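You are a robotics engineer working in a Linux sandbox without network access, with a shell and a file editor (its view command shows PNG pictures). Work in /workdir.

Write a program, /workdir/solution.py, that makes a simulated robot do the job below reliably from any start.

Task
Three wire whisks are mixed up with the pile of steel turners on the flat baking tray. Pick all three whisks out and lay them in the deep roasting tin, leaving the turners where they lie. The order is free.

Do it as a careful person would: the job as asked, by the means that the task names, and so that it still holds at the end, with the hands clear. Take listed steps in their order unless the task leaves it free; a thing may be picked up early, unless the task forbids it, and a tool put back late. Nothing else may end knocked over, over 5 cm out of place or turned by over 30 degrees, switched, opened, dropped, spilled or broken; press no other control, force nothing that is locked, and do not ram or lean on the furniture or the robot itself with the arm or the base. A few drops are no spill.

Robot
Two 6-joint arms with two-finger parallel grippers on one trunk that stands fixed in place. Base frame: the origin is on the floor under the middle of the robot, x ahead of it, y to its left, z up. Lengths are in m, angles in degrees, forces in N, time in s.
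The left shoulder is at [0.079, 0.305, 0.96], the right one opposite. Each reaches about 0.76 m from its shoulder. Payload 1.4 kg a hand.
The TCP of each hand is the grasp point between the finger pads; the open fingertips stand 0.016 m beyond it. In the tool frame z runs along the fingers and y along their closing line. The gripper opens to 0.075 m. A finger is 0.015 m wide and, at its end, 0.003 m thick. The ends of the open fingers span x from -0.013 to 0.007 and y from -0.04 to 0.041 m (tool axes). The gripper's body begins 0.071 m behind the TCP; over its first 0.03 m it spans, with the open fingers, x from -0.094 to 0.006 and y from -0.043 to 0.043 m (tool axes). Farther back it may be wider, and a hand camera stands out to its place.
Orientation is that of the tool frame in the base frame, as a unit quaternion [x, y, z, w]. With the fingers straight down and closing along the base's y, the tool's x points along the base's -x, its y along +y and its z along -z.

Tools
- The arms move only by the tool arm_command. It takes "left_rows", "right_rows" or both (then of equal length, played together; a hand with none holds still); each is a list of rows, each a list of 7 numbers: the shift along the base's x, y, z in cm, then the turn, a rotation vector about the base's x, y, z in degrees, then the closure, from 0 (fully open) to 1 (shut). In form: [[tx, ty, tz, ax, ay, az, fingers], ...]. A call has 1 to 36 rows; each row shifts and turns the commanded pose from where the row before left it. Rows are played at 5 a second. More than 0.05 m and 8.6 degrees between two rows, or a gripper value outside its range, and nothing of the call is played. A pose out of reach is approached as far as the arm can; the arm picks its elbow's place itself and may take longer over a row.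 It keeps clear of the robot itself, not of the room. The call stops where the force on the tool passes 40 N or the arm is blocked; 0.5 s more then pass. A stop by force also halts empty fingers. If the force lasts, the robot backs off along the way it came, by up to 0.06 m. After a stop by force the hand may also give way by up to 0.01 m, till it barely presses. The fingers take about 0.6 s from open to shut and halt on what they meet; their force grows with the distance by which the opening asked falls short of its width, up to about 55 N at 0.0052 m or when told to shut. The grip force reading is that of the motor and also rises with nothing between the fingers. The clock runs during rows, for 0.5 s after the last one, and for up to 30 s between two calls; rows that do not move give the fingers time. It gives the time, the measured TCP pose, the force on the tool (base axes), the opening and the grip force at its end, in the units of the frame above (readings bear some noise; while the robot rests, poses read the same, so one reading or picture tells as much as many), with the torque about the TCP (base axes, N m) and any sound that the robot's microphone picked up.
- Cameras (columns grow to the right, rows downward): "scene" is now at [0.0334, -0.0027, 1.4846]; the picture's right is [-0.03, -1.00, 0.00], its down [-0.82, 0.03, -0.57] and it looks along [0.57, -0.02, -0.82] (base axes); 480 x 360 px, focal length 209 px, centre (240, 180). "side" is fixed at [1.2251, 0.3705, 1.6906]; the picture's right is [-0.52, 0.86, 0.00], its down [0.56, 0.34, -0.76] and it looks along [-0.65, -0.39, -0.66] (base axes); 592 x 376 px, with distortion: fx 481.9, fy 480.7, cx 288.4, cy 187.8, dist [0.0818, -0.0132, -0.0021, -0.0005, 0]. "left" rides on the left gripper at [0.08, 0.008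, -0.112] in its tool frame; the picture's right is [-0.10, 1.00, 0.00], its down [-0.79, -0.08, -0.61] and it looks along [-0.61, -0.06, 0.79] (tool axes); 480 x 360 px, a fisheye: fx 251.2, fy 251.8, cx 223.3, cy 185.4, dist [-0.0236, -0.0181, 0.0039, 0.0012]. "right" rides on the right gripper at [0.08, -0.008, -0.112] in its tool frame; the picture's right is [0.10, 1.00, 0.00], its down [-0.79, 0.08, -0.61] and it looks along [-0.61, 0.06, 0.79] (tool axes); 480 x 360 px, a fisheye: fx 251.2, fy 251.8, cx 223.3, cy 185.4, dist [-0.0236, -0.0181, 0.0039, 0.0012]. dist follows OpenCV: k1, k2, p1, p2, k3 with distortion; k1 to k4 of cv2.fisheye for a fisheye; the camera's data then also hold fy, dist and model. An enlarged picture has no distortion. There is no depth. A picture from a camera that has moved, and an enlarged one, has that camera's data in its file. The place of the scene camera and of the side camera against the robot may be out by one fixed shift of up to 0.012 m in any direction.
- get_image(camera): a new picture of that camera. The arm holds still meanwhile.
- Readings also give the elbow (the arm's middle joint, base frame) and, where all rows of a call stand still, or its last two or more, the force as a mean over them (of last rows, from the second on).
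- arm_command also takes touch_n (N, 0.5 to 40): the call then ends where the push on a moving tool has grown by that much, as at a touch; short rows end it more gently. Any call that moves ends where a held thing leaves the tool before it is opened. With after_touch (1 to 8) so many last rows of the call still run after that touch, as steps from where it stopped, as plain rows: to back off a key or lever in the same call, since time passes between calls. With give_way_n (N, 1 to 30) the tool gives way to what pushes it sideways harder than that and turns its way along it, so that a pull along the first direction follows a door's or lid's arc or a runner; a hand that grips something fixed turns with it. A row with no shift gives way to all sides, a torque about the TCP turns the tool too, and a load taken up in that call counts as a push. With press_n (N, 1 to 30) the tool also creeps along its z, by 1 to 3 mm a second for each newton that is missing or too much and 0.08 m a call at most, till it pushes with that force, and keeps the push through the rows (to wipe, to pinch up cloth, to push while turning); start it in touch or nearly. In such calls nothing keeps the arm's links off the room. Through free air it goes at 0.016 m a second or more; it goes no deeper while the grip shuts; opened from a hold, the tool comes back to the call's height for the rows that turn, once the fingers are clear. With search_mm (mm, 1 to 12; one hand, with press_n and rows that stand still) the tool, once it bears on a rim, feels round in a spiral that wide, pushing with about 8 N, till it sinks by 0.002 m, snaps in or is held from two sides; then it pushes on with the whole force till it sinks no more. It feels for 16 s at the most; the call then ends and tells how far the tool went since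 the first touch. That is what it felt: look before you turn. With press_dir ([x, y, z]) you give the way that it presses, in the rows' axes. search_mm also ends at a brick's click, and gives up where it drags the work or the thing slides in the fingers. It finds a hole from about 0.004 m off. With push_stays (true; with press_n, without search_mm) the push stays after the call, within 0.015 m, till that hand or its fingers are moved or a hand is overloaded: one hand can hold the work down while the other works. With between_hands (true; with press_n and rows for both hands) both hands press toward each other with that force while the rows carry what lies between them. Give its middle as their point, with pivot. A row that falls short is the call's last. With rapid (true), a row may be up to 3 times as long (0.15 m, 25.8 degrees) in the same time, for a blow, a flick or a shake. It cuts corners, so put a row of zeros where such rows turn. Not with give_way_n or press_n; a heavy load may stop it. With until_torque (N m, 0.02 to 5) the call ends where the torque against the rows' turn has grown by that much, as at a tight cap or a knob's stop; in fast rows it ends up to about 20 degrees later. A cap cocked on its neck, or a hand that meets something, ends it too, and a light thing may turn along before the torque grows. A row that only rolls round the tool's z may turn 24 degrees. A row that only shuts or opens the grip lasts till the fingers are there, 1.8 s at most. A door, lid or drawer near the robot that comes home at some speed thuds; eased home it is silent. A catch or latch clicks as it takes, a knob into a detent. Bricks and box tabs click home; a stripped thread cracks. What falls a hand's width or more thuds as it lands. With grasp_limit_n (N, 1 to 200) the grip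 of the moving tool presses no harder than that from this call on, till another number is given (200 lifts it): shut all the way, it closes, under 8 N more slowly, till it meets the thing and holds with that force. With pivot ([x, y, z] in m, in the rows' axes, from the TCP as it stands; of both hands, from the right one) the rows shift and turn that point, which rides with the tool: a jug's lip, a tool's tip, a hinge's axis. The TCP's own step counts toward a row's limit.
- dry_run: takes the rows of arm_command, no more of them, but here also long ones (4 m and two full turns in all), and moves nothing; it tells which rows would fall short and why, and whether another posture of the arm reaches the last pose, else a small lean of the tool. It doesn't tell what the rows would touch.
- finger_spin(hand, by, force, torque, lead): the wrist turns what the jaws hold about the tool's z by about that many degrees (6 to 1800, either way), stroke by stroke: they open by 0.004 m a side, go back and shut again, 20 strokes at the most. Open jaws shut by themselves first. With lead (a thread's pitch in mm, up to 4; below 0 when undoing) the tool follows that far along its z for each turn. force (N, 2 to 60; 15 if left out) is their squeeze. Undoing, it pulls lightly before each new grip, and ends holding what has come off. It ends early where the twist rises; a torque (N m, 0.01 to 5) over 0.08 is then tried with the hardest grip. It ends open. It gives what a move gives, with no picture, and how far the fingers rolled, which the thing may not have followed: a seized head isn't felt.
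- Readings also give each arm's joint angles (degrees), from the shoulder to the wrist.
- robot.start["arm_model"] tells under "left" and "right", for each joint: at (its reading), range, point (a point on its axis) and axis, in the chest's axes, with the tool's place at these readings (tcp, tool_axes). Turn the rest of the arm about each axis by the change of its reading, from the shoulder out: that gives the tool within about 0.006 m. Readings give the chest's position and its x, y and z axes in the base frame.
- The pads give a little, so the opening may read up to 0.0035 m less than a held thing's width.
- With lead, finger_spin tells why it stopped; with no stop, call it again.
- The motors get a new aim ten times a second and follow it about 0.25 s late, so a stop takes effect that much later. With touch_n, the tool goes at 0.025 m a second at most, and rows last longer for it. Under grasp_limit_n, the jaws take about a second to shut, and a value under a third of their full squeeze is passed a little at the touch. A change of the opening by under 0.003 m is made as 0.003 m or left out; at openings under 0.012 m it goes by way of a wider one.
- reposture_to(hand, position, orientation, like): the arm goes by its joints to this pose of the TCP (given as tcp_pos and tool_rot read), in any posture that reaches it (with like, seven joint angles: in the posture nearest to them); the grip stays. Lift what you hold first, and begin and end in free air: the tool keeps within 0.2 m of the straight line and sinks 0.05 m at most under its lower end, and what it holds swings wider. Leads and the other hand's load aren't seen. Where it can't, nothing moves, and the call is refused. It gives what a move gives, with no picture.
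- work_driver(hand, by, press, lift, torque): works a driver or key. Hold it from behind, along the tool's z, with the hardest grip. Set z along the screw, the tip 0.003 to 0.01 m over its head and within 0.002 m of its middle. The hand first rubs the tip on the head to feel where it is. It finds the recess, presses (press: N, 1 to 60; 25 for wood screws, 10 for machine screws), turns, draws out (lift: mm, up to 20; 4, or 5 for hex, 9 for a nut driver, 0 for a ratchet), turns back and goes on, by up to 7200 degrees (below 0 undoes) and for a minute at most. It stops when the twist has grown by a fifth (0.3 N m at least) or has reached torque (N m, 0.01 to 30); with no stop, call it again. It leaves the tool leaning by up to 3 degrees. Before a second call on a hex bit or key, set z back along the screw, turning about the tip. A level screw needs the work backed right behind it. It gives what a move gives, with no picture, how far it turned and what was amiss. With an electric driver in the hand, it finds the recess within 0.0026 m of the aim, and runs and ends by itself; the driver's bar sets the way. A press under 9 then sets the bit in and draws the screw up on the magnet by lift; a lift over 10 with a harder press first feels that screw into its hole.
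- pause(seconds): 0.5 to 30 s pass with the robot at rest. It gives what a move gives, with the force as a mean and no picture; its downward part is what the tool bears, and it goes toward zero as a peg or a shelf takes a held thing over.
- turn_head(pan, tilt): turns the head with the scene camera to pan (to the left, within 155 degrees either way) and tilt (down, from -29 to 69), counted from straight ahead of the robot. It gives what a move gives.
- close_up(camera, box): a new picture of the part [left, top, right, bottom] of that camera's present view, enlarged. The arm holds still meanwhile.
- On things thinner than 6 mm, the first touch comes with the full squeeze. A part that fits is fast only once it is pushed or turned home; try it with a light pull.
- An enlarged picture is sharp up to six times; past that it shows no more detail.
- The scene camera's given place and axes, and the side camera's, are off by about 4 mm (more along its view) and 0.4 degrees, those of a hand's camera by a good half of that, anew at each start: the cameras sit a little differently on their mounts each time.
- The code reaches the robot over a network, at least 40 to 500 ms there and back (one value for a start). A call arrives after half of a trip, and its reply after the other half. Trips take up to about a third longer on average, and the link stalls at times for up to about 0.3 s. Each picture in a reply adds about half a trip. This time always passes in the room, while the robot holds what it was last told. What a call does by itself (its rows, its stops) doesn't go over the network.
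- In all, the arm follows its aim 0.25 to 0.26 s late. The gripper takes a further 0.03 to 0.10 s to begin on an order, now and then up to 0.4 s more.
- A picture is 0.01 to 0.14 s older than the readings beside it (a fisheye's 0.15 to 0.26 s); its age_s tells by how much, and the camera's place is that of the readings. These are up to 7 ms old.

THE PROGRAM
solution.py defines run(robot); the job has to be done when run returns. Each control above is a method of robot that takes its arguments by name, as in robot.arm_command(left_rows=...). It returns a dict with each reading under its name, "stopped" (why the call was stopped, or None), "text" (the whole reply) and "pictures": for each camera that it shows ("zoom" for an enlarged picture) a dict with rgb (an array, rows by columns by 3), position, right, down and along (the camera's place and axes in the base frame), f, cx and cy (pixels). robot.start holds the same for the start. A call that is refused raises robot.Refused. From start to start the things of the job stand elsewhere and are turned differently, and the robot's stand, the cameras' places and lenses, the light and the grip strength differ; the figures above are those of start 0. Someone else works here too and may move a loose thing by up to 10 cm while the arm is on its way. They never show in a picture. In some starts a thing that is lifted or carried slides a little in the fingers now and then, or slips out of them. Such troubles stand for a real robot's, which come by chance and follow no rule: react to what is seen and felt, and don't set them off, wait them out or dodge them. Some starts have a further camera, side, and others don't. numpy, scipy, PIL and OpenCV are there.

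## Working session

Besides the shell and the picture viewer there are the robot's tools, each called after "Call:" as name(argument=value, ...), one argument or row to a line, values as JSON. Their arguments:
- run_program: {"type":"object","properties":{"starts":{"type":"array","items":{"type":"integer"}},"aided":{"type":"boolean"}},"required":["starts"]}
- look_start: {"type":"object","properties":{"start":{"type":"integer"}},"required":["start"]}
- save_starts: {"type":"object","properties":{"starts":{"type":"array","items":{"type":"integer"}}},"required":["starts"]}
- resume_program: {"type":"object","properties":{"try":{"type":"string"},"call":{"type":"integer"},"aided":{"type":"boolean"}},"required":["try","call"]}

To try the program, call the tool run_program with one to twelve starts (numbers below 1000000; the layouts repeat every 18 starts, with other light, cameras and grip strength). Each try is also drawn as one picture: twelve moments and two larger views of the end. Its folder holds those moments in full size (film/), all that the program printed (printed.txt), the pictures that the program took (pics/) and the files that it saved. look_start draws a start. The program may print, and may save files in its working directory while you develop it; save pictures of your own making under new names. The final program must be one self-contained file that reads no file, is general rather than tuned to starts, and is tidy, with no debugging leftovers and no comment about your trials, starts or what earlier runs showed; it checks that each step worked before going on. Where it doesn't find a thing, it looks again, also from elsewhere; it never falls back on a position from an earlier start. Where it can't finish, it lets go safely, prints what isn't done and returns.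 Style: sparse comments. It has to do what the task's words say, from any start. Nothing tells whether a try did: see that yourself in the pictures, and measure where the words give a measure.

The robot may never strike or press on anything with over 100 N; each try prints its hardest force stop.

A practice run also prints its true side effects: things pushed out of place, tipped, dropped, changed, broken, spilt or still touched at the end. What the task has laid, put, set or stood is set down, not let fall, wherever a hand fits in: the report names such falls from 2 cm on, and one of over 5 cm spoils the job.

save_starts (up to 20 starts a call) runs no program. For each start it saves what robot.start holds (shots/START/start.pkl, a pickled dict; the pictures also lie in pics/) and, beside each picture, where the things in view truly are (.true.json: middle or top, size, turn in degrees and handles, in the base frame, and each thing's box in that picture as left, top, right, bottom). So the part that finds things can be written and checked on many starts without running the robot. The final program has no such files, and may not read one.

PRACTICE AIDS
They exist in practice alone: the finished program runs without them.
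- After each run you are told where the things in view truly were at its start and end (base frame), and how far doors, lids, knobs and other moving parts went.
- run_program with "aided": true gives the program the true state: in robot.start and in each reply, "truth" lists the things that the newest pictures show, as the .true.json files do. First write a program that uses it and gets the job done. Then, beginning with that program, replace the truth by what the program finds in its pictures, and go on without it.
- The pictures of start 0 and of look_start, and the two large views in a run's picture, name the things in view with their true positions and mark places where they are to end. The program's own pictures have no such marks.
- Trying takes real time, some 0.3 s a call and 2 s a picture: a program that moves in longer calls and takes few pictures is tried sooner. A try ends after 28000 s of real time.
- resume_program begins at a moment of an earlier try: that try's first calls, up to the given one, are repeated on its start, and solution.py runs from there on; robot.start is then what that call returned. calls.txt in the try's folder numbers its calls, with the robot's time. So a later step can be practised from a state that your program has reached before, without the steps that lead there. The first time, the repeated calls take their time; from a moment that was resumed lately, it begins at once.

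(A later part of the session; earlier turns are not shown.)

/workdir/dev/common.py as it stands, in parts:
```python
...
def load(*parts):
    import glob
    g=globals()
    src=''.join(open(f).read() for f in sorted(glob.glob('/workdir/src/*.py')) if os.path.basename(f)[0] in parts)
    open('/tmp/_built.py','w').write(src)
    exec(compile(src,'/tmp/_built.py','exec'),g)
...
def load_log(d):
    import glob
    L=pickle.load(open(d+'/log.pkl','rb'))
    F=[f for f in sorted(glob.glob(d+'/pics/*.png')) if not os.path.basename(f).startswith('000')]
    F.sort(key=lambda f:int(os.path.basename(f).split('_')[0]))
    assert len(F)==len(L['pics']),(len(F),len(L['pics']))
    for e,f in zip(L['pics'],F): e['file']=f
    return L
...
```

```bash
cd /workdir; cat runs/015_start41/events.txt | cut -c1-250 | sed -n 1,200p; python3 - <<'E'
exec(open('/workdir/dev/common.py').read()); load('a','b','c')
L=load_log('runs/015_start41'); last=None
for e in L['pics']:
    t=[t for t in e['truth'] or [] if t['name']=='sheet']
    if t and t[0]['top']!=last: last=t[0]['top']; print(e['n'],e['tag'],last,t[0]['yaw'])
E
```

```text
t6 c12 survey tin [ 0.56  -0.125  2.895] tray [0.525 0.31  0.005] (0.590 0.305 0.895 y-86 t5) (0.399 0.300 0.895 y-85 t5) (0.503 0.284 0.895 y-91 t5) [2.37, 2.12, 1.94, 1.54, 1.23] TRUE (0.591 0.305 0.895 y-87 t7) (0.496 0.283 0.900 y-90 t2) (0.394 0
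t6 c12 choose ('left', 0.0, '(0.399 0.300 0.895 y-85 t5)', 's0.093', 'ax', [-1.0, 0.0, 0.0], 'roll5')
t31 c15 lying left (0.390 0.302 0.895 y-91 t4) d8 [1.96, 1.51, 1.32, 1.32] TRUE (0.394 0.306 0.896 y-86 t3)
t36 c18 centre (0.393 0.302 0.895 y-91 t4) d3 [2.15]
t39 c19 reach left [2. 1. 0.] lag [2. 1. 5.] F [-1.0, 0.5, 1.4]
t40 c20 grip left 0 0.0198 F [-1.2, 1.2, 1.4]
t43 c23 swing left -3 [1.55, 0.82, 0.53, 0.36] believed (0.392 0.302 0.987 y-91 t5) fit (0.392 0.306 0.987 y-89 t7) TRUE (0.392 0.306 0.987 y-86 t2)
t57 c24 routed left w 0.0198 believed (0.523 0.023 0.988 y16 t-1)
t57 c26 swing left 2 [1.74, 1.15, 0.75, 0.71] believed (0.523 0.023 0.988 y16 t-1) fit (0.524 0.024 0.990 y16 t-6) TRUE (0.520 0.030 0.988 y13 t73)
t70 c29 offered (0.509 0.013 0.982 y13 t-6) exp (0.523 0.023 0.988 y16 t-1) s0.108 [1.36] TRUE (0.520 0.029 0.987 y12 t73)
t73 c30 reach right [-1.  2.  4.] lag [-1. -1.  6.] F [0.4, -1.1, 1.3]
t73 c32 offered (0.515 0.017 0.978 y15 t-10) exp (0.509 0.013 0.982 y13 t-6) s0.101 [1.56] TRUE (0.520 0.029 0.987 y12 t73)
t77 c33 reach right [ 1. -2. -3.] lag [ 1. -3.  2.] F [-2.7, -1.5, -1.5]
t78 c34 reach right [ 1.  0. -3.] lag [ 1. -3. -0.] F [-0.8, -0.9, -0.1]
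t79 c35 grip right 0 0.0213 F [1.1, -0.3, -0.2]
t81 c36 grip left 0.042 0.0414 F [-2.5, -0.1, -0.6]
t91 c39 handed over cost2.2 taken s0.039 [-0.94  0.    0.34] roll30
t95 c40 routed right w 0.0198 believed (0.570 -0.128 0.988 y-14 t3)
t95 c43 swing right 0 [1.0, 0.46] believed (0.570 -0.128 0.988 y-14 t3) fit (0.463 -0.109 0.864 y-134 t-85) TRUE (0.575 -0.115 0.988 y-15 t90)
t95 c50 tin same
t108 c52 reach right [0. 0. 3.] lag [-7.  1. -2.] F [1.1, 0.6, 0.6]
t109 c53 grip right 0.042 0.0418 F [1.7, 2.5, 0.0]
t109 c53 set down right cost0.2 (0.576 -0.129 0.888 y-14 t5)
t119 c66 survey tin [ 0.559 -0.122  2.898] tray [0.525 0.309 0.014] (0.590 0.304 0.895 y-86 t5) (0.501 0.283 0.895 y-91 t5) (0.578 -0.134 0.888 y-15 t5) [2.34, 2.32, 1.94, 1.55, 1.3] TRUE (0.591 0.305 0.895 y-87 t7) (0.496 0.283 0.900 y-90 t2) (0.574
t119 c66 choose ('left', 0.2, '(0.501 0.283 0.895 y-91 t5)', 's0.093', 'ax', [-1.0, 0.0, 0.0], 'roll10')
t142 c69 lying left (0.492 0.284 0.895 y-97 t5) d7 [2.01, 1.87, 1.49, 0.91] TRUE (0.496 0.283 0.900 y-90 t2)
t147 c72 centre (0.496 0.283 0.895 y-96 t5) d4 [2.07]
t150 c73 reach left [ 1. -1.  0.] lag [1. 2. 6.] F [-3.0, 0.7, 2.2]
t152 c74 grip left 0 0.019 F [2.0, -0.1, 1.4]
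t154 c77 swing left 16 [1.57, 1.09, 0.94, 0.73] believed (0.494 0.284 0.988 y-96 t5) fit (0.494 0.282 0.978 y-92 t-11) TRUE (0.500 0.283 0.971 y-88 t28)
t164 c78 routed left w 0.0167 believed (0.513 0.025 1.001 y-12 t4)
t164 c81 swing left 0 [0.96, 0.74, 0.61, 0.49] believed (0.513 0.025 1.001 y-12 t4) fit (0.463 0.009 0.965 y-12 t31) TRUE (0.506 0.034 0.951 y-9 t48)
t164 c88 tin [ 0.554 -0.164  2.899]
t173 c89 routed left w 0.0167 believed (0.512 -0.005 0.999 y-12 t3)
t173 c92 swing left 0 [1.09, 0.74, 0.72, 0.52] believed (0.512 -0.005 0.999 y-12 t3) fit (0.506 -0.009 0.945 y-13 t-31) TRUE (0.503 -0.002 0.951 y-13 t54)
t173 c99 tin same
t183 c100 set_down RAISED stopped in row 6 (left hand): the held thing left the tool; the commanded pose is now the measured one []
t183 c100 FAILED transfer stopped in row 6 (left hand): the held thing left the tool; the commanded pose is now the measured one
t184 c101 grip left 0.042 0.0422 F [1.8, -1.3, 0.2]
t195 c104 recovered
t195 c114 survey tin [ 0.548 -0.207  2.905] tray [0.525 0.309 0.01 ] (0.591 0.302 0.895 y-86 t5) (0.510 0.013 0.887 y-19 t5) (0.569 -0.216 0.887 y-14 t5) [2.37, 2.18, 1.93, 1.56, 1.53] TRUE (0.591 0.305 0.895 y-87 t7) (0.508 0.018 0.884 y-21 t60) (0.
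t195 c114 choose ('right', 1.1, '(0.510 0.013 0.887 y-19 t5)', 's0.092', 'ax', [-0.94, 0.0, 0.34], 'roll5')
t216 c117 lying right (0.503 0.006 0.888 y-21 t5) d8 [1.78, 1.34, 0.96] TRUE (0.508 0.018 0.884 y-21 t60)
t220 c120 centre (0.504 0.008 0.888 y-20 t5) d1 [1.76]
t222 c121 reach right [ 2. -0.  3.] lag [-1. -1.  7.] F [-5.4, -3.1, 0.7]
t224 c122 grip right 0 0.0194 F [-3.9, -3.3, -1.0]
t226 c125 swing right 0 [0.8, 0.79, 0.72] believed (0.480 0.006 0.977 y-20 t4) fit (0.440 0.034 0.931 y11 t-76) TRUE (0.483 0.015 0.971 y-21 t62)
t235 c126 routed right w 0.0194 believed (0.503 -0.291 0.988 y-14 t3)
t235 c128 swing right 0 [1.15, 0.69] believed (0.503 -0.291 0.988 y-14 t3) fit (0.492 -0.277 0.992 y-13 t-6) TRUE (0.505 -0.282 0.981 y-15 t69)
t235 c135 tin same
t244 c137 reach right [ 7. -0.  6.] lag [ 2. -2.  5.] F [1.4, 0.2, 1.8]
t245 c138 grip right 0.042 0.0426 F [-1.8, -0.5, 1.3]
t245 c138 set down right cost0.0 (0.508 -0.290 0.888 y-14 t5)
t253 c151 survey tin [ 0.548 -0.207  2.904] tray [0.525 0.309 0.014] (0.591 0.302 0.895 y-86 t5) (0.571 -0.216 0.887 y-14 t5) (0.524 -0.286 0.887 y-10 t5) [2.5, 2.39, 1.93, 1.53, 1.22] TRUE (0.591 0.305 0.895 y-87 t7) (0.517 -0.283 0.888 y-14 t60) (0
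t253 c151 choose ('left', 0.5, '(0.591 0.302 0.895 y-86 t5)', 's0.093', 'ax', [-1.0, 0.0, 0.0], 'roll15')
t272 c154 lying left (0.584 0.305 0.895 y-93 t5) d10 [1.91, 1.47, 1.36, 1.24] TRUE (0.591 0.305 0.895 y-87 t7)
t275 c157 centre (0.588 0.305 0.895 y-92 t5) d3 [1.93]
t278 c158 reach left [ 1. -1. -1.] lag [1. 2. 7.] F [-11.3, -0.8, 1.4]
t280 c159 grip left 0 0.0175 F [3.0, 1.1, 3.3]
t282 c162 swing left 1 [1.76, 0.65, 0.46, 0.42] believed (0.561 0.313 0.976 y-92 t5) fit (0.560 0.307 0.977 y-89 t4) TRUE (0.565 0.311 0.973 y-86 t16)
t294 c163 routed left w 0.0175 believed (0.523 0.024 0.983 y16 t-1)
t294 c165 swing left 12 [1.87, 0.46, 0.4, 0.4] believed (0.523 0.024 0.983 y16 t-1) fit (0.534 0.018 0.976 y7 t-10) TRUE (0.525 0.024 0.976 y3 t101)
t304 c168 offered (0.519 0.007 0.975 y1 t-9) exp (0.523 0.024 0.983 y16 t-1) s0.098 [1.56] TRUE (0.525 0.023 0.976 y3 t101)
t308 c169 reach right [0. 1. 4.] lag [-0. -1.  4.] F [2.8, 1.5, 2.0]
t308 c171 offered (0.531 0.015 0.972 y5 t-9) exp (0.519 0.007 0.975 y1 t-9) s0.086 [1.21] TRUE (0.525 0.023 0.976 y3 t101)
t311 c172 reach right [-1. -3. -3.] lag [-2. -4.  2.] F [-3.9, -2.3, -1.7]
t312 c173 reach right [ 1.  1. -0.] lag [-1. -3.  1.] F [-4.9, -3.2, -1.5]
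t314 c174 grip right 0 0.0209 F [-4.5, -1.6, 0.2]
t316 c175 grip left 0.042 0.0422 F [-2.4, 0.8, 0.2]
t326 c178 handed over cost2.2 taken s0.039 [-0.94  0.    0.34] roll30
t329 c179 routed right w 0.0209 believed (0.561 -0.117 0.997 y-13 t3)
t329 c182 swing right 0 [1.12, 1.08, 0.57] believed (0.561 -0.117 0.997 y-13 t3) fit (0.477 -0.098 0.853 y-98 t-84) TRUE (0.555 -0.106 0.993 y-14 t131)
t329 c189 tin same
t339 c191 reach right [-1.  1.  3.] lag [-7.  2.  1.] F [-0.8, 0.4, 0.8]
t341 c192 grip right 0.042 0.0418 F [1.1, 1.1, 1.8]
t341 c192 set down right cost0.2 (0.568 -0.119 0.888 y-14 t5)
t351 c205 survey tin [ 0.548 -0.207  2.906] tray [0.525 0.309 0.012] (0.571 -0.216 0.887 y-14 t5) (0.524 -0.286 0.887 y-10 t5) (0.564 -0.113 0.887 y-13 t5) [2.55, 2.5, 2.41, 1.52, 1.28] TRUE (0.560 -0.110 0.882 y-16 t120) (0.517 -0.283 0.888 y-14 t60
t351 c205 choose None
4 survey [0.553, -0.125, 0.864] 166.0
79 find_swing [0.548, -0.164, 0.864] 166.0
82 find_tin [0.547, -0.164, 0.864] 166.0
90 find_swing [0.541, -0.207, 0.864] 167.0
```

View /workdir/runs/015_start41/film.png

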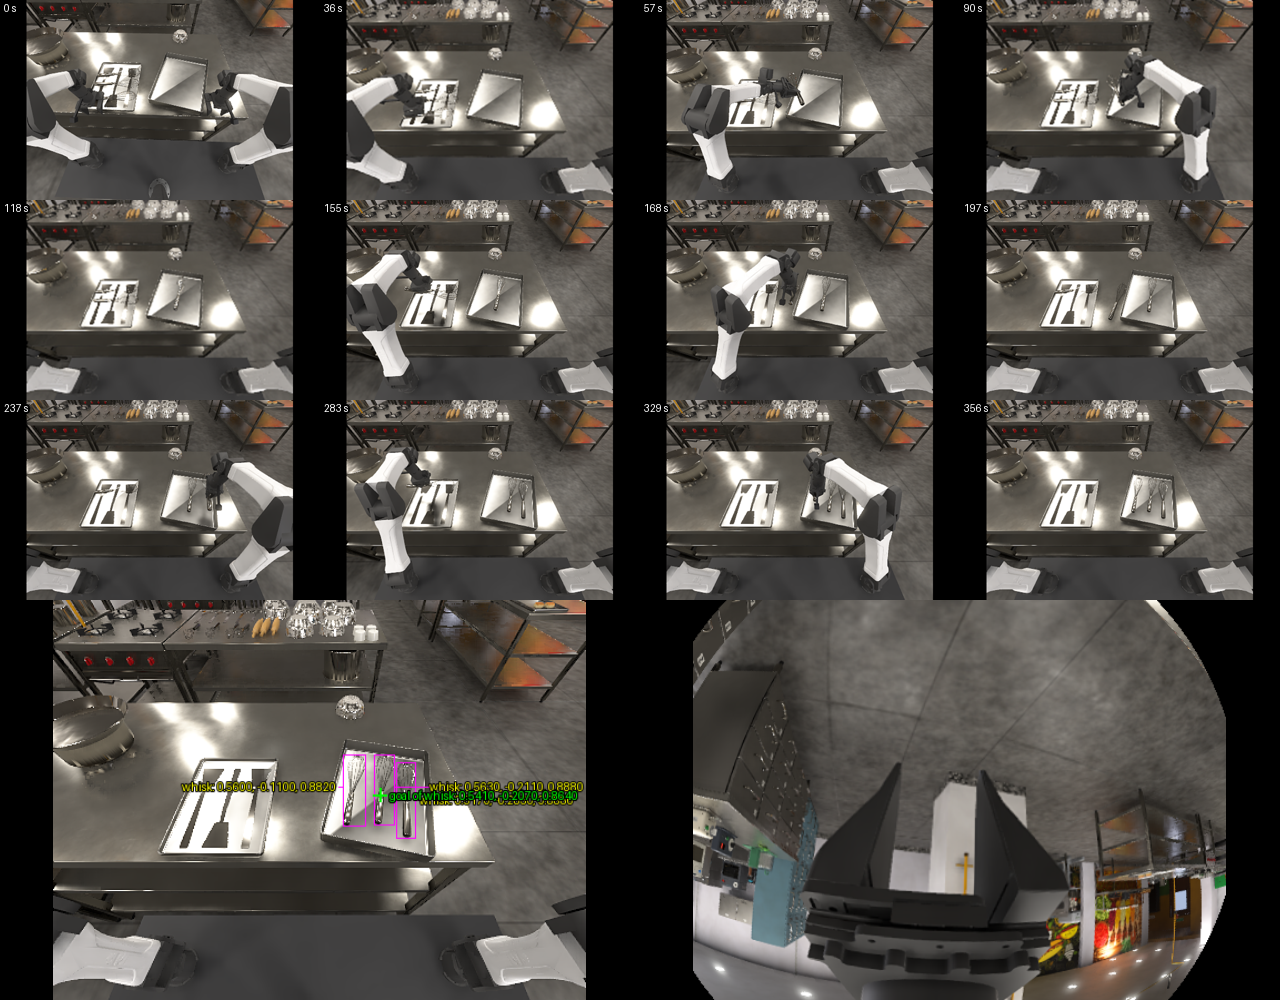

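```bash
cd /workdir; wc -l src/*.py; cat src/a_geom.py src/b1_view.py
```

```text
  232 src/a_geom.py
   82 src/b1_view.py
  140 src/b2_find.py
   93 src/b3_whisk.py
  231 src/c_plan.py
  108 src/d_arms.py
  360 src/e_job.py
 1246 total
"""Move three whisks from the baking tray into the roasting tin, passing them from hand to hand where needed."""
from collections import namedtuple

import cv2
import numpy as np
from scipy import ndimage
from scipy.spatial import cKDTree
from scipy.spatial.distance import cdist
from scipy.spatial.transform import Rotation

X, Y, Z = np.eye(3)
SIDE = {"left": 1, "right": -1}
OTHER = {"left": "right", "right": "left"}

# Arm: joints are azimuth, shoulder, elbow, wrist pitch, wrist yaw, roll.
SHOULDER_OUT, UPPER_ARM, FOREARM, ELBOW_BEND, WRIST = 0.02, 0.264, 0.2522, np.radians(13.76), 0.074
TCP_FROM_WRIST = np.array([0.044, 0.0, 0.1663])
JOINT_LOW = np.radians([-120, -80, 26, -88, -88, -118])
JOINT_HIGH = np.radians([120, 110, 170, 88, 88, 118])
FULL_OPENING = 0.075

TABLE = 0.86
FLOOR = TABLE + 0.004
TURNERS = FLOOR + 0.008
TIN_SIZE, TRAY_SIZE = (0.44, 0.32, 0.05), (0.40, 0.30, 0.02)

# Whisk: radius against the distance from the butt of its handle.
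WHISKS = 3
NECK, BELLY, LENGTH = 0.119, 0.241, 0.294
PROFILE = np.array([[0, 0.0085], [0.004, 0.011], [0.04, 0.0113], [0.08, 0.01], [NECK, 0.0077],
                    [0.133, 0.0077], [BELLY, 0.031], [0.277, 0.022], [0.289, 0.011], [LENGTH, 0.002]])
BALANCE, REST_TILT = 0.11, np.radians(5)
FINE = np.linspace(0.004, LENGTH - 0.004, 58)

Pose = namedtuple("Pose", "p R")
Whisk = namedtuple("Whisk", "butt axis")
Pan = namedtuple("Pan", "x y yaw size")


class Setback(Exception):
    """A step did not work out; the scene has to be looked at anew."""


# ---------------------------------------------------------------- geometry

def norm(v):
    return np.linalg.norm(v, axis=-1)


def unit(v):
    return v / norm(v)[..., None]


def dot(a, b):
    return (a * b).sum(-1)


def apply(R, v):
    return (R @ np.asarray(v)[..., None])[..., 0]


def over(value, limit):
    return np.maximum(value - limit, 0)


def grid(*axes):
    return [a.ravel() for a in np.meshgrid(*axes, indexing="ij")]


def turn(i, angle):
    angle = np.asarray(angle, float)
    j, k = (i + 1) % 3, (i + 2) % 3
    R = np.zeros(angle.shape + (3, 3))
    R[..., i, i] = 1
    R[..., j, j] = R[..., k, k] = np.cos(angle)
    R[..., k, j], R[..., j, k] = np.sin(angle), -np.sin(angle)
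    return R


def rotvec(R):
    return Rotation.from_matrix(R).as_rotvec()


def from_rotvec(v):
    return Rotation.from_rotvec(v).as_matrix()


def heading(yaw, tilt=0.0):
    yaw, tilt = np.broadcast_arrays(yaw, tilt)
    return np.stack([np.cos(yaw) * np.cos(tilt), np.sin(yaw) * np.cos(tilt), np.sin(tilt)], -1)


def frame(axis, up):
    side = unit(np.cross(up, axis))
    return np.stack([axis, side, np.cross(axis, side)], -1)


def pick_out(group, index):
    return type(group)(*(part[index] for part in group))


def arm_root(hand):
    return np.array([0.06, 0.3 * SIDE[hand], 0.96])


def skeleton(hand, q):
    """The places of the shoulder, the elbow and the two joints of the wrist."""
    slopes = np.insert(np.pi / 2 - np.cumsum(q[..., 1:4], -1) + [0, ELBOW_BEND, 0], 0, 0, -1)
    links = heading(q[..., :1], slopes) * np.array([SHOULDER_OUT, UPPER_ARM, FOREARM, WRIST])[:, None]
    return arm_root(hand) + np.cumsum(links, -2)


def forward(hand, q):
    azimuth, shoulder, elbow, pitch, yaw, roll = np.moveaxis(q, -1, 0)
    R = turn(2, azimuth) @ turn(1, shoulder + elbow + pitch) @ turn(0, yaw) @ turn(2, roll)
    return Pose(skeleton(hand, q)[..., -1, :] + R @ TCP_FROM_WRIST, R)


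def inverse(hand, pose):
    wrist = pose.p - pose.R @ TCP_FROM_WRIST - arm_root(hand)
    azimuth = np.arctan2(wrist[..., 1], wrist[..., 0])
    R = turn(2, -azimuth) @ pose.R
    pitch = np.arctan2(R[..., 0, 2], R[..., 2, 2]) % (2 * np.pi)
    out = norm(wrist[..., :2]) - WRIST * np.sin(pitch) - SHOULDER_OUT
    up = wrist[..., 2] - WRIST * np.cos(pitch)
    bend = np.arccos(np.clip((out**2 + up**2 - UPPER_ARM**2 - FOREARM**2) / (2 * UPPER_ARM * FOREARM), -1, 1))
    shoulder = np.arctan2(out, up) - np.arctan2(FOREARM * np.sin(bend), UPPER_ARM + FOREARM * np.cos(bend))
    elbow = bend + ELBOW_BEND
    return np.stack([azimuth, shoulder, elbow, pitch - shoulder - elbow,
                     -np.arcsin(np.clip(R[..., 1, 2], -1, 1)), np.arctan2(R[..., 1, 0], R[..., 1, 1])], -1)


def radius(s):
    return np.interp(s, *PROFILE.T)


def along(whisk, s):
    return whisk.butt + whisk.axis * np.asarray(s)[..., None]


def spine(whisk, s):
    return whisk.butt[..., None, :] + whisk.axis[..., None, :] * s[:, None]


def in_base(pose, held):
    return Whisk(pose.p + apply(pose.R, held.butt), apply(pose.R, held.axis))


def in_tool(pose, whisk):
    return Whisk((whisk.butt - pose.p) @ pose.R, whisk.axis @ pose.R)


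def hold(s, lean, facing, depth):
    """A whisk in the tool frame, gripped at s; with facing -1 the hand camera looks from the butt to the head."""
    s, lean, facing, depth = np.broadcast_arrays(s, lean, facing, depth)
    axis = np.stack([facing * np.cos(lean), 0 * lean, np.sin(lean)], -1)
    return Whisk(depth[..., None] * Z - 0.003 * X - axis * s[..., None], axis)


def grip_place(held):
    return dot(-0.003 * X - held.butt, held.axis)


def swung(held, angle):
    s, axis = grip_place(held), turn(1, angle) @ held.axis
    return Whisk(along(held, s) - s * axis, axis)


def tool_pose(whisk, held, roll):
    R = frame(whisk.axis, Z) @ turn(0, roll) @ np.swapaxes(frame(held.axis, -Z), -1, -2)
    return Pose(whisk.butt - apply(R, held.butt), R)


def backed(pose, distance):
    return Pose(pose.p - distance * pose.R[..., 2], pose.R)


def alike(a, b, distance, degrees):
    return norm(a.p - b.p) < distance and norm(rotvec(a.R @ b.R.T)) < np.radians(degrees)


def hand_points(pose, opening):
    """Points on the outside of a hand; the first four are its fingertips."""
    sections = ((0.016, -0.013, 0.003, 2), (0.0, -0.022, 0.007, 3), (-0.02, -0.035, 0.011, 3),
                (-0.045, -0.056, 0.016, 4), (-0.071, -0.094, 0.022, 5))
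    points = [(x, side * (opening / 2 + thick), z) for z, back, thick, n in sections
              for x in np.linspace(back, 0.007, n) for side in (-1, 1)]
    points += [(x, side * y, z) for side in (-1, 1) for x, y, z in
               ((-0.094, 0.055, -0.095), (-0.044, 0.055, -0.095), (0.006, 0.055, -0.095), (0.085, 0.022, -0.104),
                (0.104, 0.022, -0.125), (0.04, 0.008, -0.128), (-0.044, 0.04, -0.15), (-0.044, 0.05, -0.21))]
    return pose.p[..., None, :] + np.array(points) @ np.swapaxes(pose.R, -1, -2)


def in_pan(pan, points):
    return (points - [pan.x, pan.y, 0]) @ turn(2, pan.yaw)


def from_pan(pan, points):
    return points @ turn(2, pan.yaw).T + [pan.x, pan.y, 0]


def outside(pan, points):
    """Level distance to a pan's wall, negative inside it."""
    beyond = np.abs(in_pan(pan, points)[..., :2]) - np.array(pan.size[:2]) / 2
    return norm(np.maximum(beyond, 0)) + np.minimum(beyond.max(-1), 0)


def gap_to_wall(pan, points):
    return np.hypot(outside(pan, points), over(points[..., 2], TABLE + pan.size[2]))


def gap_to_whisk(whisk, points):
    s = np.clip((points - whisk.butt) @ whisk.axis, 0, LENGTH)
    return norm(points - along(whisk, s)) - radius(s)


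def apart(a, b):
    places = np.array([0, NECK])
    return norm(spine(a, places) - spine(b, places)).max(-1)


def crossing(a, b):
    """For each place on a's axis, the nearest place on b's, seen from above, and how far off that is."""
    distances = cdist(spine(a, FINE)[:, :2], spine(b, FINE)[:, :2])
    return FINE[distances.argmin(1)], distances.min(1)


def rests_on(a, b):
    s, distance = crossing(a, b)
    return np.where(distance < 0.5 * (radius(FINE) + radius(s)), along(b, s)[:, 2] + 0.7 * radius(s), 0)


# ---------------------------------------------------------------- pictures

def sample(image, uv):
    """Bilinear values of an image at pixel places of any shape; zero beyond its border."""
    flat = np.ascontiguousarray(uv, np.float32).reshape(-1, uv.shape[-2], 2)
    parts = [cv2.remap(image, flat[i:i + 30000], None, cv2.INTER_LINEAR) for i in range(0, len(flat), 30000)]
    return np.concatenate(parts).reshape(uv.shape[:-1] + image.shape[2:])


def blur(image, sigma):
    return cv2.GaussianBlur(image, (0, 0), sigma)


def gradient(image):
    return cv2.Scharr(image, -1, 1, 0) / 32, cv2.Scharr(image, -1, 0, 1) / 32


def grey(rgb):
    return np.sqrt(rgb.astype(np.float32).mean(-1) + 8) * 20


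class Camera:
    def __init__(self, picture):
        self.position = np.array(picture["position"], float)
        self.axes = np.array([picture["right"], picture["down"], picture["along"]], float)
        self.focal = np.array([picture["f"], picture.get("fy", picture["f"])])
        self.centre = np.array([picture["cx"], picture["cy"]])
        self.fisheye = picture["dist"] if picture.get("model") == "fisheye" else None

    def project(self, points):
        local = (points - self.position) @ self.axes.T
        if self.fisheye is None:
            scale = 1 / np.maximum(local[..., 2], 0.01)
        else:
            off_axis = np.hypot(local[..., 0], local[..., 1]) + 1e-9
            angle = np.arctan2(off_axis, local[..., 2])
            scale = angle * np.polyval([*self.fisheye[::-1], 1], np.minimum(angle, 1.6)**2) / off_axis
        return local[..., :2] * scale[..., None] * self.focal + self.centre


def enlarged(robot, region, focal=800):
    """The head's view of a region, stitched from close-ups: its camera, grey values and where it is filled."""
    whole = robot.get_image(camera="scene")["pictures"]["scene"]
    camera, size = Camera(whole), np.array(whole["rgb"].shape[1::-1])
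    zoom = min(focal / whole["f"], 6)
    uv = np.clip(camera.project(region), 1, size - 1)
    low, high = uv.min(0), uv.max(0)
    tile = size / zoom
    counts = np.maximum(np.ceil((high - low - 0.06 * tile) / (0.94 * tile)), 1).astype(int)
    starts = [np.linspace(a, b - t, n) if n > 1 else [(a + b - t) / 2] for a, b, t, n in zip(low, high, tile, counts)]
    corners = np.clip(np.stack(grid(*starts), -1), 0, size - tile)
    camera.focal, camera.centre = np.full(2, whole["f"] * zoom), (camera.centre - corners.min(0)) * zoom
    canvas = tuple(int(n) for n in (np.ptp(corners, axis=0) + tile) * zoom)
    total, weights = np.zeros((2,) + canvas[::-1], np.float32)
    for corner in corners:
        if not ((uv > corner) & (uv < corner + tile)).all(1).any():
            continue
        part = robot.close_up(camera="scene", box=[float(v) for v in (*corner, *(corner + tile))])["pictures"]["zoom"]
        scale = camera.focal[0] / part["f"]
        shift = camera.centre - scale * np.array([part["cx"], part["cy"]])
        matrix = np.array([[scale, 0, shift[0]], [0, scale, shift[1]]])
        values = grey(part["rgb"])
        weight = np.outer(*(np.clip(np.minimum(np.arange(n), np.arange(n)[::-1]) - 1, 0, 20) for n in values.shape))
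        weight = cv2.warpAffine(weight.astype(np.float32), matrix, canvas)
        total += weight * cv2.warpAffine(values, matrix, canvas, flags=cv2.INTER_CUBIC, borderMode=cv2.BORDER_REPLICATE)
        weights += weight
    return camera, total / np.maximum(weights, 1e-6), weights > 0


def own_hand(camera, pose, opening, shape):
    """Where a hand hides the view of its own camera."""
    parts = [[(x, y, z) for x in (-0.094, 0.01) for y in (-0.05, 0.05) for z in (-0.064, -0.13)]]
    for side in (-1, 1):
        parts.append([(x, side * (opening / 2 + y), z) for z, back, thick in ((0.017, -0.013, 0.003), (-0.071, -0.094, 0.028))
                      for x in (back, 0.007) for y in (0, thick)])
    mask = np.zeros(shape, np.uint8)
    for corners in map(np.array, parts):
        points = np.linspace(corners[:, None], corners[None], 8).reshape(-1, 3)
        cv2.fillConvexPoly(mask, cv2.convexHull(np.rint(camera.project(pose.p + points @ pose.R.T)).astype(np.int32)), 1)
    return mask > 0
```

```bash
cd /workdir; cat src/e_job.py
```

```text
# ---------------------------------------------------------------- looking

WORKSPACE = (0.26, -0.7), (1.02, 0.74)
HEAD_TURNS = (0, 52), (20, 48), (-20, 48)
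PAN_SEEN, WHISK_SEEN, WHISK_SEEN_CLOSE, HELD_SEEN, OFFER_SEEN = 0.74, 1.7, 1.3, 1.35, 0.85


def patch(low, high):
    low, high = np.maximum(low, WORKSPACE[0]), np.minimum(high, WORKSPACE[1])
    return np.stack(grid(*np.linspace(low, high, 25).T, [FLOOR + 0.02]), -1)


class Eyes:
    def __init__(self, robot, arms):
        self.robot, self.arms = robot, arms
        self.overview = None

    def without_arms(self, camera, values, filled):
        arms = [whole_arm(camera, hand, self.arms.pose(hand), self.arms.opening(hand), values.shape) for hand in SIDE]
        return View(camera, values, filled & ~np.any(arms, 0))

    def from_hand(self, hand, whisk):
        whole = self.robot.get_image(camera=hand)["pictures"][hand]
        size = np.array(whole["rgb"].shape[1::-1])
        uv = Camera(whole).project(spine(whisk, np.linspace(-0.025, LENGTH + 0.025, 12)))
        uv = np.clip(uv, size / 2 - 165, size / 2 + 165)
        box = np.clip([uv.min(0) - 15, uv.max(0) + 15], 0, size)
        picture = self.robot.close_up(camera=hand, box=box.ravel().tolist())["pictures"]["zoom"]
        camera, values = Camera(picture), grey(picture["rgb"])
        return View(camera, values, ~own_hand(camera, self.arms.pose(hand), self.arms.opening(hand), values.shape))

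    def survey(self, before):
        """The pans and the whisks, with the head turned other ways while something is missing."""
        tin, tray, found, pictures = None, None, [], []
        for pan, tilt in HEAD_TURNS:
            self.robot.turn_head(pan=pan, tilt=tilt)
            pictures.append(enlarged(self.robot, patch(*WORKSPACE)))
            view = self.without_arms(*pictures[-1])
            tin = tin or next((p for p, score in find_pans(view, TIN_SIZE, *WORKSPACE) if score > PAN_SEEN), None)
            tray = tray or next((p for p, score in find_pans(view, TRAY_SIZE, *WORKSPACE) if score > PAN_SEEN
                                 and not (tin and outside(tin, np.array([p.x, p.y, 0])) < 0.08)), None)
            fits = [fit_whisk(view, guess, Z, [0.012, 0.005, 0.004, 0.04, 0.06], [0.05, 0.03, 0.01, 0.2, 0.1])
                    for guess in before + whisk_candidates(view, *WORKSPACE, FLOOR + 0.026, 12)]
            found = distinct(view.camera, found + [fit for fit in fits if fit[1] > WHISK_SEEN])[:WHISKS]
            if tin and tray and len(found) == WHISKS:
                break
        if len(pictures) > 1:
            self.robot.turn_head(pan=HEAD_TURNS[0][0], tilt=HEAD_TURNS[0][1])
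        self.overview = pictures[0]

        def age(fit):
            return next((k for k, known in enumerate(before) if apart(known, fit[0]) < 0.04), WHISKS), fit[1]

        scene = Scene(tin, tray, [])
        for whisk, _ in sorted(found, key=age):
            scene.whisks.append(laid_down(scene, view.camera, whisk))
        return scene

    def find_tin(self, tin):
        """The same tin while the part of it that the arms leave in sight shows as well as in the last survey."""
        low, high = np.array([tin.x, tin.y]) - 0.36, np.array([tin.x, tin.y]) + 0.36
        view = self.without_arms(*enlarged(self.robot, patch(low, high)))
        now, before = (fit_pan(v, tin, 0.005)[1] for v in (view, self.without_arms(*self.overview)))
        if now > before - 0.09:
            return tin
        return next((p for p, score in find_pans(view, TIN_SIZE, low, high) if score > now + 0.05
                     and np.hypot(p.x - tin.x, p.y - tin.y) < 0.13 and abs(np.cos(p.yaw - tin.yaw)) > 0.75), tin)

    def find_lying(self, hand, under, expected, least_score):
        """The whisk below a hand, if it is still about where it was."""
        view, middle = self.from_hand(hand, expected), along(expected, BALANCE)
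        guesses = [expected] + whisk_candidates(view, middle[:2] - 0.3, middle[:2] + 0.3, middle[2], 5)
        fits = [fit_whisk(view, guess, Z, [0.012, 0.01, 0.001, 0.06, 0.04], [0.05, 0.05, 0.001, 0.3, 0.04]) for guess in guesses]
        for whisk, score in distinct(view.camera, fits):
            if score > least_score and apart(whisk, expected) < 0.05:
                # Lengthwise this camera is the less exact one, so a small shift is mostly its own error.
                lengthwise, sideways, _ = (along(whisk, BALANCE) - middle) @ frame(whisk.axis, Z)
                small = abs(lengthwise) < 0.04 and abs(sideways) < 0.025
                return laid_down(under, view.camera, Whisk(along(whisk, -0.7 * lengthwise * small), whisk.axis))
        raise Setback("the whisk is not where it was")

    def centre_on(self, hand, expected, least_score):
        """A close look that corrects a lying whisk sideways only."""
        whisk, score = fit_whisk(self.from_hand(hand, expected), expected, Z, [0.004, 0.006, 0.001, 0.03, 0.03],
                                 [0.01, 0.03, 0.001, 0.2, 0.04])
        across, middle = frame(expected.axis, Z)[:, 1], along(expected, BALANCE)
        sideways = dot(along(whisk, BALANCE) - middle, across)
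        if score < least_score or abs(sideways) > 0.02:
            raise Setback("the whisk has moved")
        axis = unit(expected.axis + across * dot(whisk.axis, across))
        return Whisk(middle + across * sideways - BALANCE * axis, axis)

    def find_swing(self, hand, held):
        """The angle by which a held whisk has swung between the fingers, as far as the head can see it."""
        pose = self.arms.pose(hand)
        guesses = [in_base(pose, swung(held, angle)) for angle in np.radians(np.arange(-72, 73, 12))]
        view = View(*enlarged(self.robot, np.concatenate([spine(guess, FINE) for guess in guesses])))
        whisk, score = best_of(fit_whisk(view, guess, pose.R[:, 1], [0.01, 0.007, 0.005, 0.08, 0.03],
                                         [0.02, 0.01, 0.006, 0.3, 0.04]) for guess in guesses)
        axis = in_tool(pose, whisk).axis
        return np.arctan2(np.cross(held.axis, axis)[1], dot(held.axis, axis)) if score > HELD_SEEN else 0.0

    def find_offered(self, hand, giver, expected):
        """The whisk in the other hand; it can only have shifted in the plane between that hand's fingers."""
        view, normal = self.from_hand(hand, expected), self.arms.pose(giver).R[:, 1]
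        whisk, score = best_of(fit_whisk(view, Whisk(along(expected, s), expected.axis), normal, [0.012, 0.012, 0.002, 0.1, 0.02],
                                         [0.03, 0.04, 0.002, 0.3, 0.02]) for s in (-0.015, 0, 0.015))
        return whisk if score > OFFER_SEEN else expected


def laid_down(scene, camera, whisk):
    """A whisk moved along the camera's lines of sight to the height at which it must rest."""
    places = np.array([0.02, BALANCE, 0.2])
    rays = spine(whisk, places) - camera.position
    for _ in range(2):
        height, slope = scene.let_down(whisk)
        near, middle, far = camera.position + rays * ((height + slope * (places - BALANCE) - camera.position[2]) / rays[:, 2])[:, None]
        whisk = Whisk(middle - BALANCE * unit(far - near), unit(far - near))
    return whisk


# ---------------------------------------------------------------- the job

ROUNDS = 12
HANDLE_WIDTH = (0.011, 0.028)


class Job:
    def __init__(self, robot):
        self.robot = robot
        self.arms = Arms(robot)
        self.eyes = Eyes(robot, self.arms)
        self.scene = Scene(None, None, [])
        self.held = dict.fromkeys(SIDE)
        self.laid = 0
        self.failures = []

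    def holding(self, hand):
        return self.held[hand] is not None and self.arms.opening(hand) > 0.004

    def check_grip(self, hand):
        if not self.holding(hand):
            raise Setback("the whisk has slipped out")

    def grip_unchanged(self, hand):
        self.check_grip(hand)
        angle = self.eyes.find_swing(hand, self.held[hand])
        if abs(angle) < np.radians(12):
            return True
        self.held[hand] = swung(self.held[hand], angle)
        return False

    def obstacles(self, hand):
        """The other hand with its load."""
        other = OTHER[hand]
        load = [spine(in_base(self.arms.pose(other), self.held[other]), SPINE)] if self.holding(other) else []
        return np.concatenate([self.arms.points(other)] + load)

    def route(self, hand, goal):
        held = self.held[hand] if self.holding(hand) else None
        path = plan_route(self.scene, hand, self.arms.aim[hand], goal, held, self.obstacles(hand))
        self.arms.follow({hand: path}, 1.0 if held is None else 0.8)

    def clear_the_view(self):
        arms, t = self.arms, np.linspace(0, 1, 200)[:, None]
        arms.follow({hand: arms.line(hand, raised(hand, aim)) for hand, aim in arms.aim.items()})
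        arms.follow({hand: forward(hand, (1 - t) * inverse(hand, aim) + t * inverse(hand, parked(hand)))
                     for hand, aim in arms.aim.items()})

    def choose(self, whisks):
        """The easiest pick among whisks that no other lies on."""
        picks = []
        for whisk in whisks:
            covered = any(rests_on(later, whisk).any() for later in self.scene.split(whisk)[1])
            for hand in SIDE:
                pick = plan_pick(self.scene, whisk, hand, self.failures)
                if pick.cost < IMPOSSIBLE:
                    picks.append((pick.cost + 30 * covered + min(plan_place(self.scene.without(whisk), hand, pick.held).cost, HANDOVER_COST + 3), pick))
        return min(picks, key=lambda entry: entry[0])[1] if picks else None

    def hover(self, pick, least_score):
        """Bring the hand over a whisk and plan the grip again from what its camera sees."""
        hand = pick.hand
        self.arms.prepare(hand, PICK_OPENING)
        for _ in range(3):
            above = backed(pick.pose, APPROACH)
            lookout = Pose(above.p + 0.02 * pick.held.axis[0] * -pick.pose.R[:, 0], above.R)
            self.route(hand, lookout if joint_slack(inverse(hand, lookout)) > 3 else above)
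            whisk = self.eyes.find_lying(hand, self.scene.split(pick.whisk)[0], pick.whisk, least_score)
            self.scene.whisks = [whisk if w is pick.whisk else w for w in self.scene.whisks]
            last, pick = pick, plan_pick(self.scene, whisk, hand, self.failures)
            if pick.cost >= IMPOSSIBLE:
                break
            if apart(whisk, last.whisk) < 0.025:
                pose = tool_pose(whisk, last.held, last.roll)
                return last._replace(whisk=whisk, pose=pose) if strain(hand, pose) < IMPOSSIBLE else pick
        raise Setback("there is no good grip on the whisk")

    def close_on_handle(self, hand, pose):
        """Grip at a pose, and a little deeper while the fingers meet nothing."""
        arms, opening = self.arms, self.arms.opening(hand)
        for deeper in (0, 0.008, 0.016):
            arms.reach(hand, backed(pose, -deeper), 2)
            arms.set_opening(hand, 0)
            width = arms.opening(hand)
            if HANDLE_WIDTH[0] < width < HANDLE_WIDTH[1]:
                return
            arms.set_opening(hand, opening)
            if width >= HANDLE_WIDTH[1]:
                break
        raise Setback("the fingers did not close on the handle")

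    def take_up(self, pick):
        arms, hand = self.arms, pick.hand
        # A whisk that the head finds again after a failed try is there, however poorly the hand sees it.
        least_score = WHISK_SEEN_CLOSE - 0.2 * sum(gap_to_whisk(pick.whisk, failed.p) < 0.015 for failed in self.failures)
        self.failures.append(pick.pose)
        pick = self.hover(pick, least_score)
        arms.move(hand, arms.corrected(hand, backed(pick.pose, 0.045)))
        pose = tool_pose(self.eyes.centre_on(hand, pick.whisk, least_score), pick.held, pick.roll)
        self.close_on_handle(hand, pose)
        self.held[hand], self.scene = pick.held, self.scene.without(pick.whisk)
        arms.move(hand, plan_lift(hand, pose))
        self.grip_unchanged(hand)
        self.failures.pop()

    def hand_over(self, giver, handover):
        arms, taker = self.arms, OTHER[giver]
        whisk = in_base(arms.pose(giver), self.held[giver])
        arms.prepare(taker, PASS_OPENING)
        self.route(taker, backed(tool_pose(whisk, handover.taken, handover.roll), 0.08))
        for distance in (0.045, 0):
            self.check_grip(giver)
            whisk = self.eyes.find_offered(taker, giver, whisk)
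            taken = clear_of_giver(handover.taken, self.held[giver], in_tool(arms.pose(giver), whisk))
            pose = tool_pose(whisk, taken, handover.roll)
            arms.reach(taker, backed(pose, distance), 1)
        self.close_on_handle(taker, pose)
        self.held[taker] = taken
        self.withdraw(giver)
        self.check_grip(taker)

    def withdraw(self, hand):
        """Open a hand that bears nothing, draw it back and park it."""
        arms = self.arms
        self.held[hand] = None
        if arms.opening(hand) < RELEASE_OPENING - 0.003:
            arms.set_opening(hand, RELEASE_OPENING)
        if norm(arms.aim[hand].p - parked(hand).p) < 0.03:
            return
        ways = [backed(arms.aim[hand], distance) for distance in (0.08, 0.06, 0.04, 0.02)]
        back = next((way for way in ways if joint_slack(inverse(hand, way)) > 2), None)
        if back:
            arms.move(hand, back)
        self.route(hand, parked(hand))
        arms.pin(hand)

    def set_down(self, hand, place):
        arms = self.arms
        arms.move(hand, Pose(0.75 * place.pose.p + 0.25 * place.above.p, place.pose.R))
        self.check_grip(hand)
        arms.reach(hand, place.pose, 1)
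        self.check_grip(hand)
        if arms.pose(hand).p[2] > place.pose.p[2] + 0.02:
            arms.move(hand, place.above)
            raise Setback("something is in the way of the whisk")
        arms.ease(hand)
        self.held[hand] = None
        self.laid += self.scene.in_tin(place.whisk)
        self.scene.whisks.append(place.whisk)
        arms.set_opening(hand, RELEASE_OPENING)

    def tin_unmoved(self):
        tin = self.eyes.find_tin(self.scene.tin)
        if tin is self.scene.tin:
            return True
        self.scene = self.scene.with_tin_at(tin)
        return False

    def deliver(self, hand):
        """Lay the whisk in the tin, by way of the other hand where that is much easier."""
        passed = False
        for _ in range(7):
            place = plan_place(self.scene, hand, self.held[hand])
            awkward = place.cost >= (IMPOSSIBLE if passed else HANDOVER_COST + 2)
            handover = plan_handover(self.scene, hand, self.held[hand]) if awkward else None
            if handover and handover.cost + HANDOVER_COST < min(place.cost, IMPOSSIBLE):
                self.route(hand, handover.giver_pose)
                if self.grip_unchanged(hand):
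                    self.hand_over(hand, handover)
                    hand, passed = OTHER[hand], True
            elif place.cost < IMPOSSIBLE:
                self.route(hand, place.above)
                if self.grip_unchanged(hand) and self.tin_unmoved():
                    self.set_down(hand, place)
                    return self.withdraw(hand)
            else:
                break
        raise Setback("there is no way to bring the whisk to the tin")

    def put_away(self, hand):
        """Set down a whisk that cannot be delivered: in the tin if the hand gets there, or else on the tray."""
        plans = [plan_place] + [plan_put_back] * bool(self.scene.tray)
        place = min((plan(self.scene, hand, self.held[hand]) for plan in plans), key=lambda p: p.cost)
        if place.cost >= IMPOSSIBLE:
            raise Setback("there is no place for the whisk")
        self.route(hand, place.above)
        self.set_down(hand, place)

    def lower_in_place(self, hand):
        """The last resort: straight down until the whisk bears on something."""
        aim = self.arms.aim[hand]
        self.held[hand] = None
        self.arms.move(hand, Pose(np.r_[aim.p[:2], TURNERS + 0.008], aim.R), 0.3, touch_n=8)

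    def recover(self):
        """Bring both hands back empty, without letting a whisk fall."""
        bearer = next((hand for hand in SIDE if self.holding(hand)), None)
        for hand in sorted(SIDE, key=lambda hand: hand == bearer):
            for step in (self.put_away, self.put_away, self.lower_in_place) * (hand == bearer):
                if self.holding(hand):
                    self.attempt(step, hand)
            any(self.attempt(self.withdraw, hand) for _ in range(3))

    def attempt(self, step, *arguments):
        try:
            step(*arguments)
            return True
        except (Setback, self.robot.Refused) as setback:
            print(f"Setback: {setback}.")
            return False

    def transfer(self, pick):
        self.take_up(pick)
        self.deliver(pick.hand)

    def run(self):
        if not any(self.attempt(self.clear_the_view) for _ in range(2)):
            print("Not done: the arms could not be moved clear; no whisk was moved.")
            return
        for round_ in range(ROUNDS + 1):
            self.scene = self.eyes.survey(self.scene.whisks)
            if not self.scene.tin:
                print("Not done: the roasting tin was not found.")
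                return
            inside = [w for w in self.scene.whisks if self.scene.in_tin(w)]
            self.laid = min(self.laid, len(inside))
            # A whisk that fell into the tin is taken up again and laid properly.
            todo = [w for w in self.scene.whisks if not self.scene.in_tin(w)] + inside[self.laid:]
            pick = self.choose(todo) if round_ < ROUNDS else None
            if pick is None:
                break
            if not self.attempt(self.transfer, pick):
                self.recover()
        missing = WHISKS - len(inside)
        print(f"Not done: {missing} of the whisks not seen in the tin." if missing else "Done: all three whisks lie in the tin.")


def run(robot):
    Job(robot).run()
```

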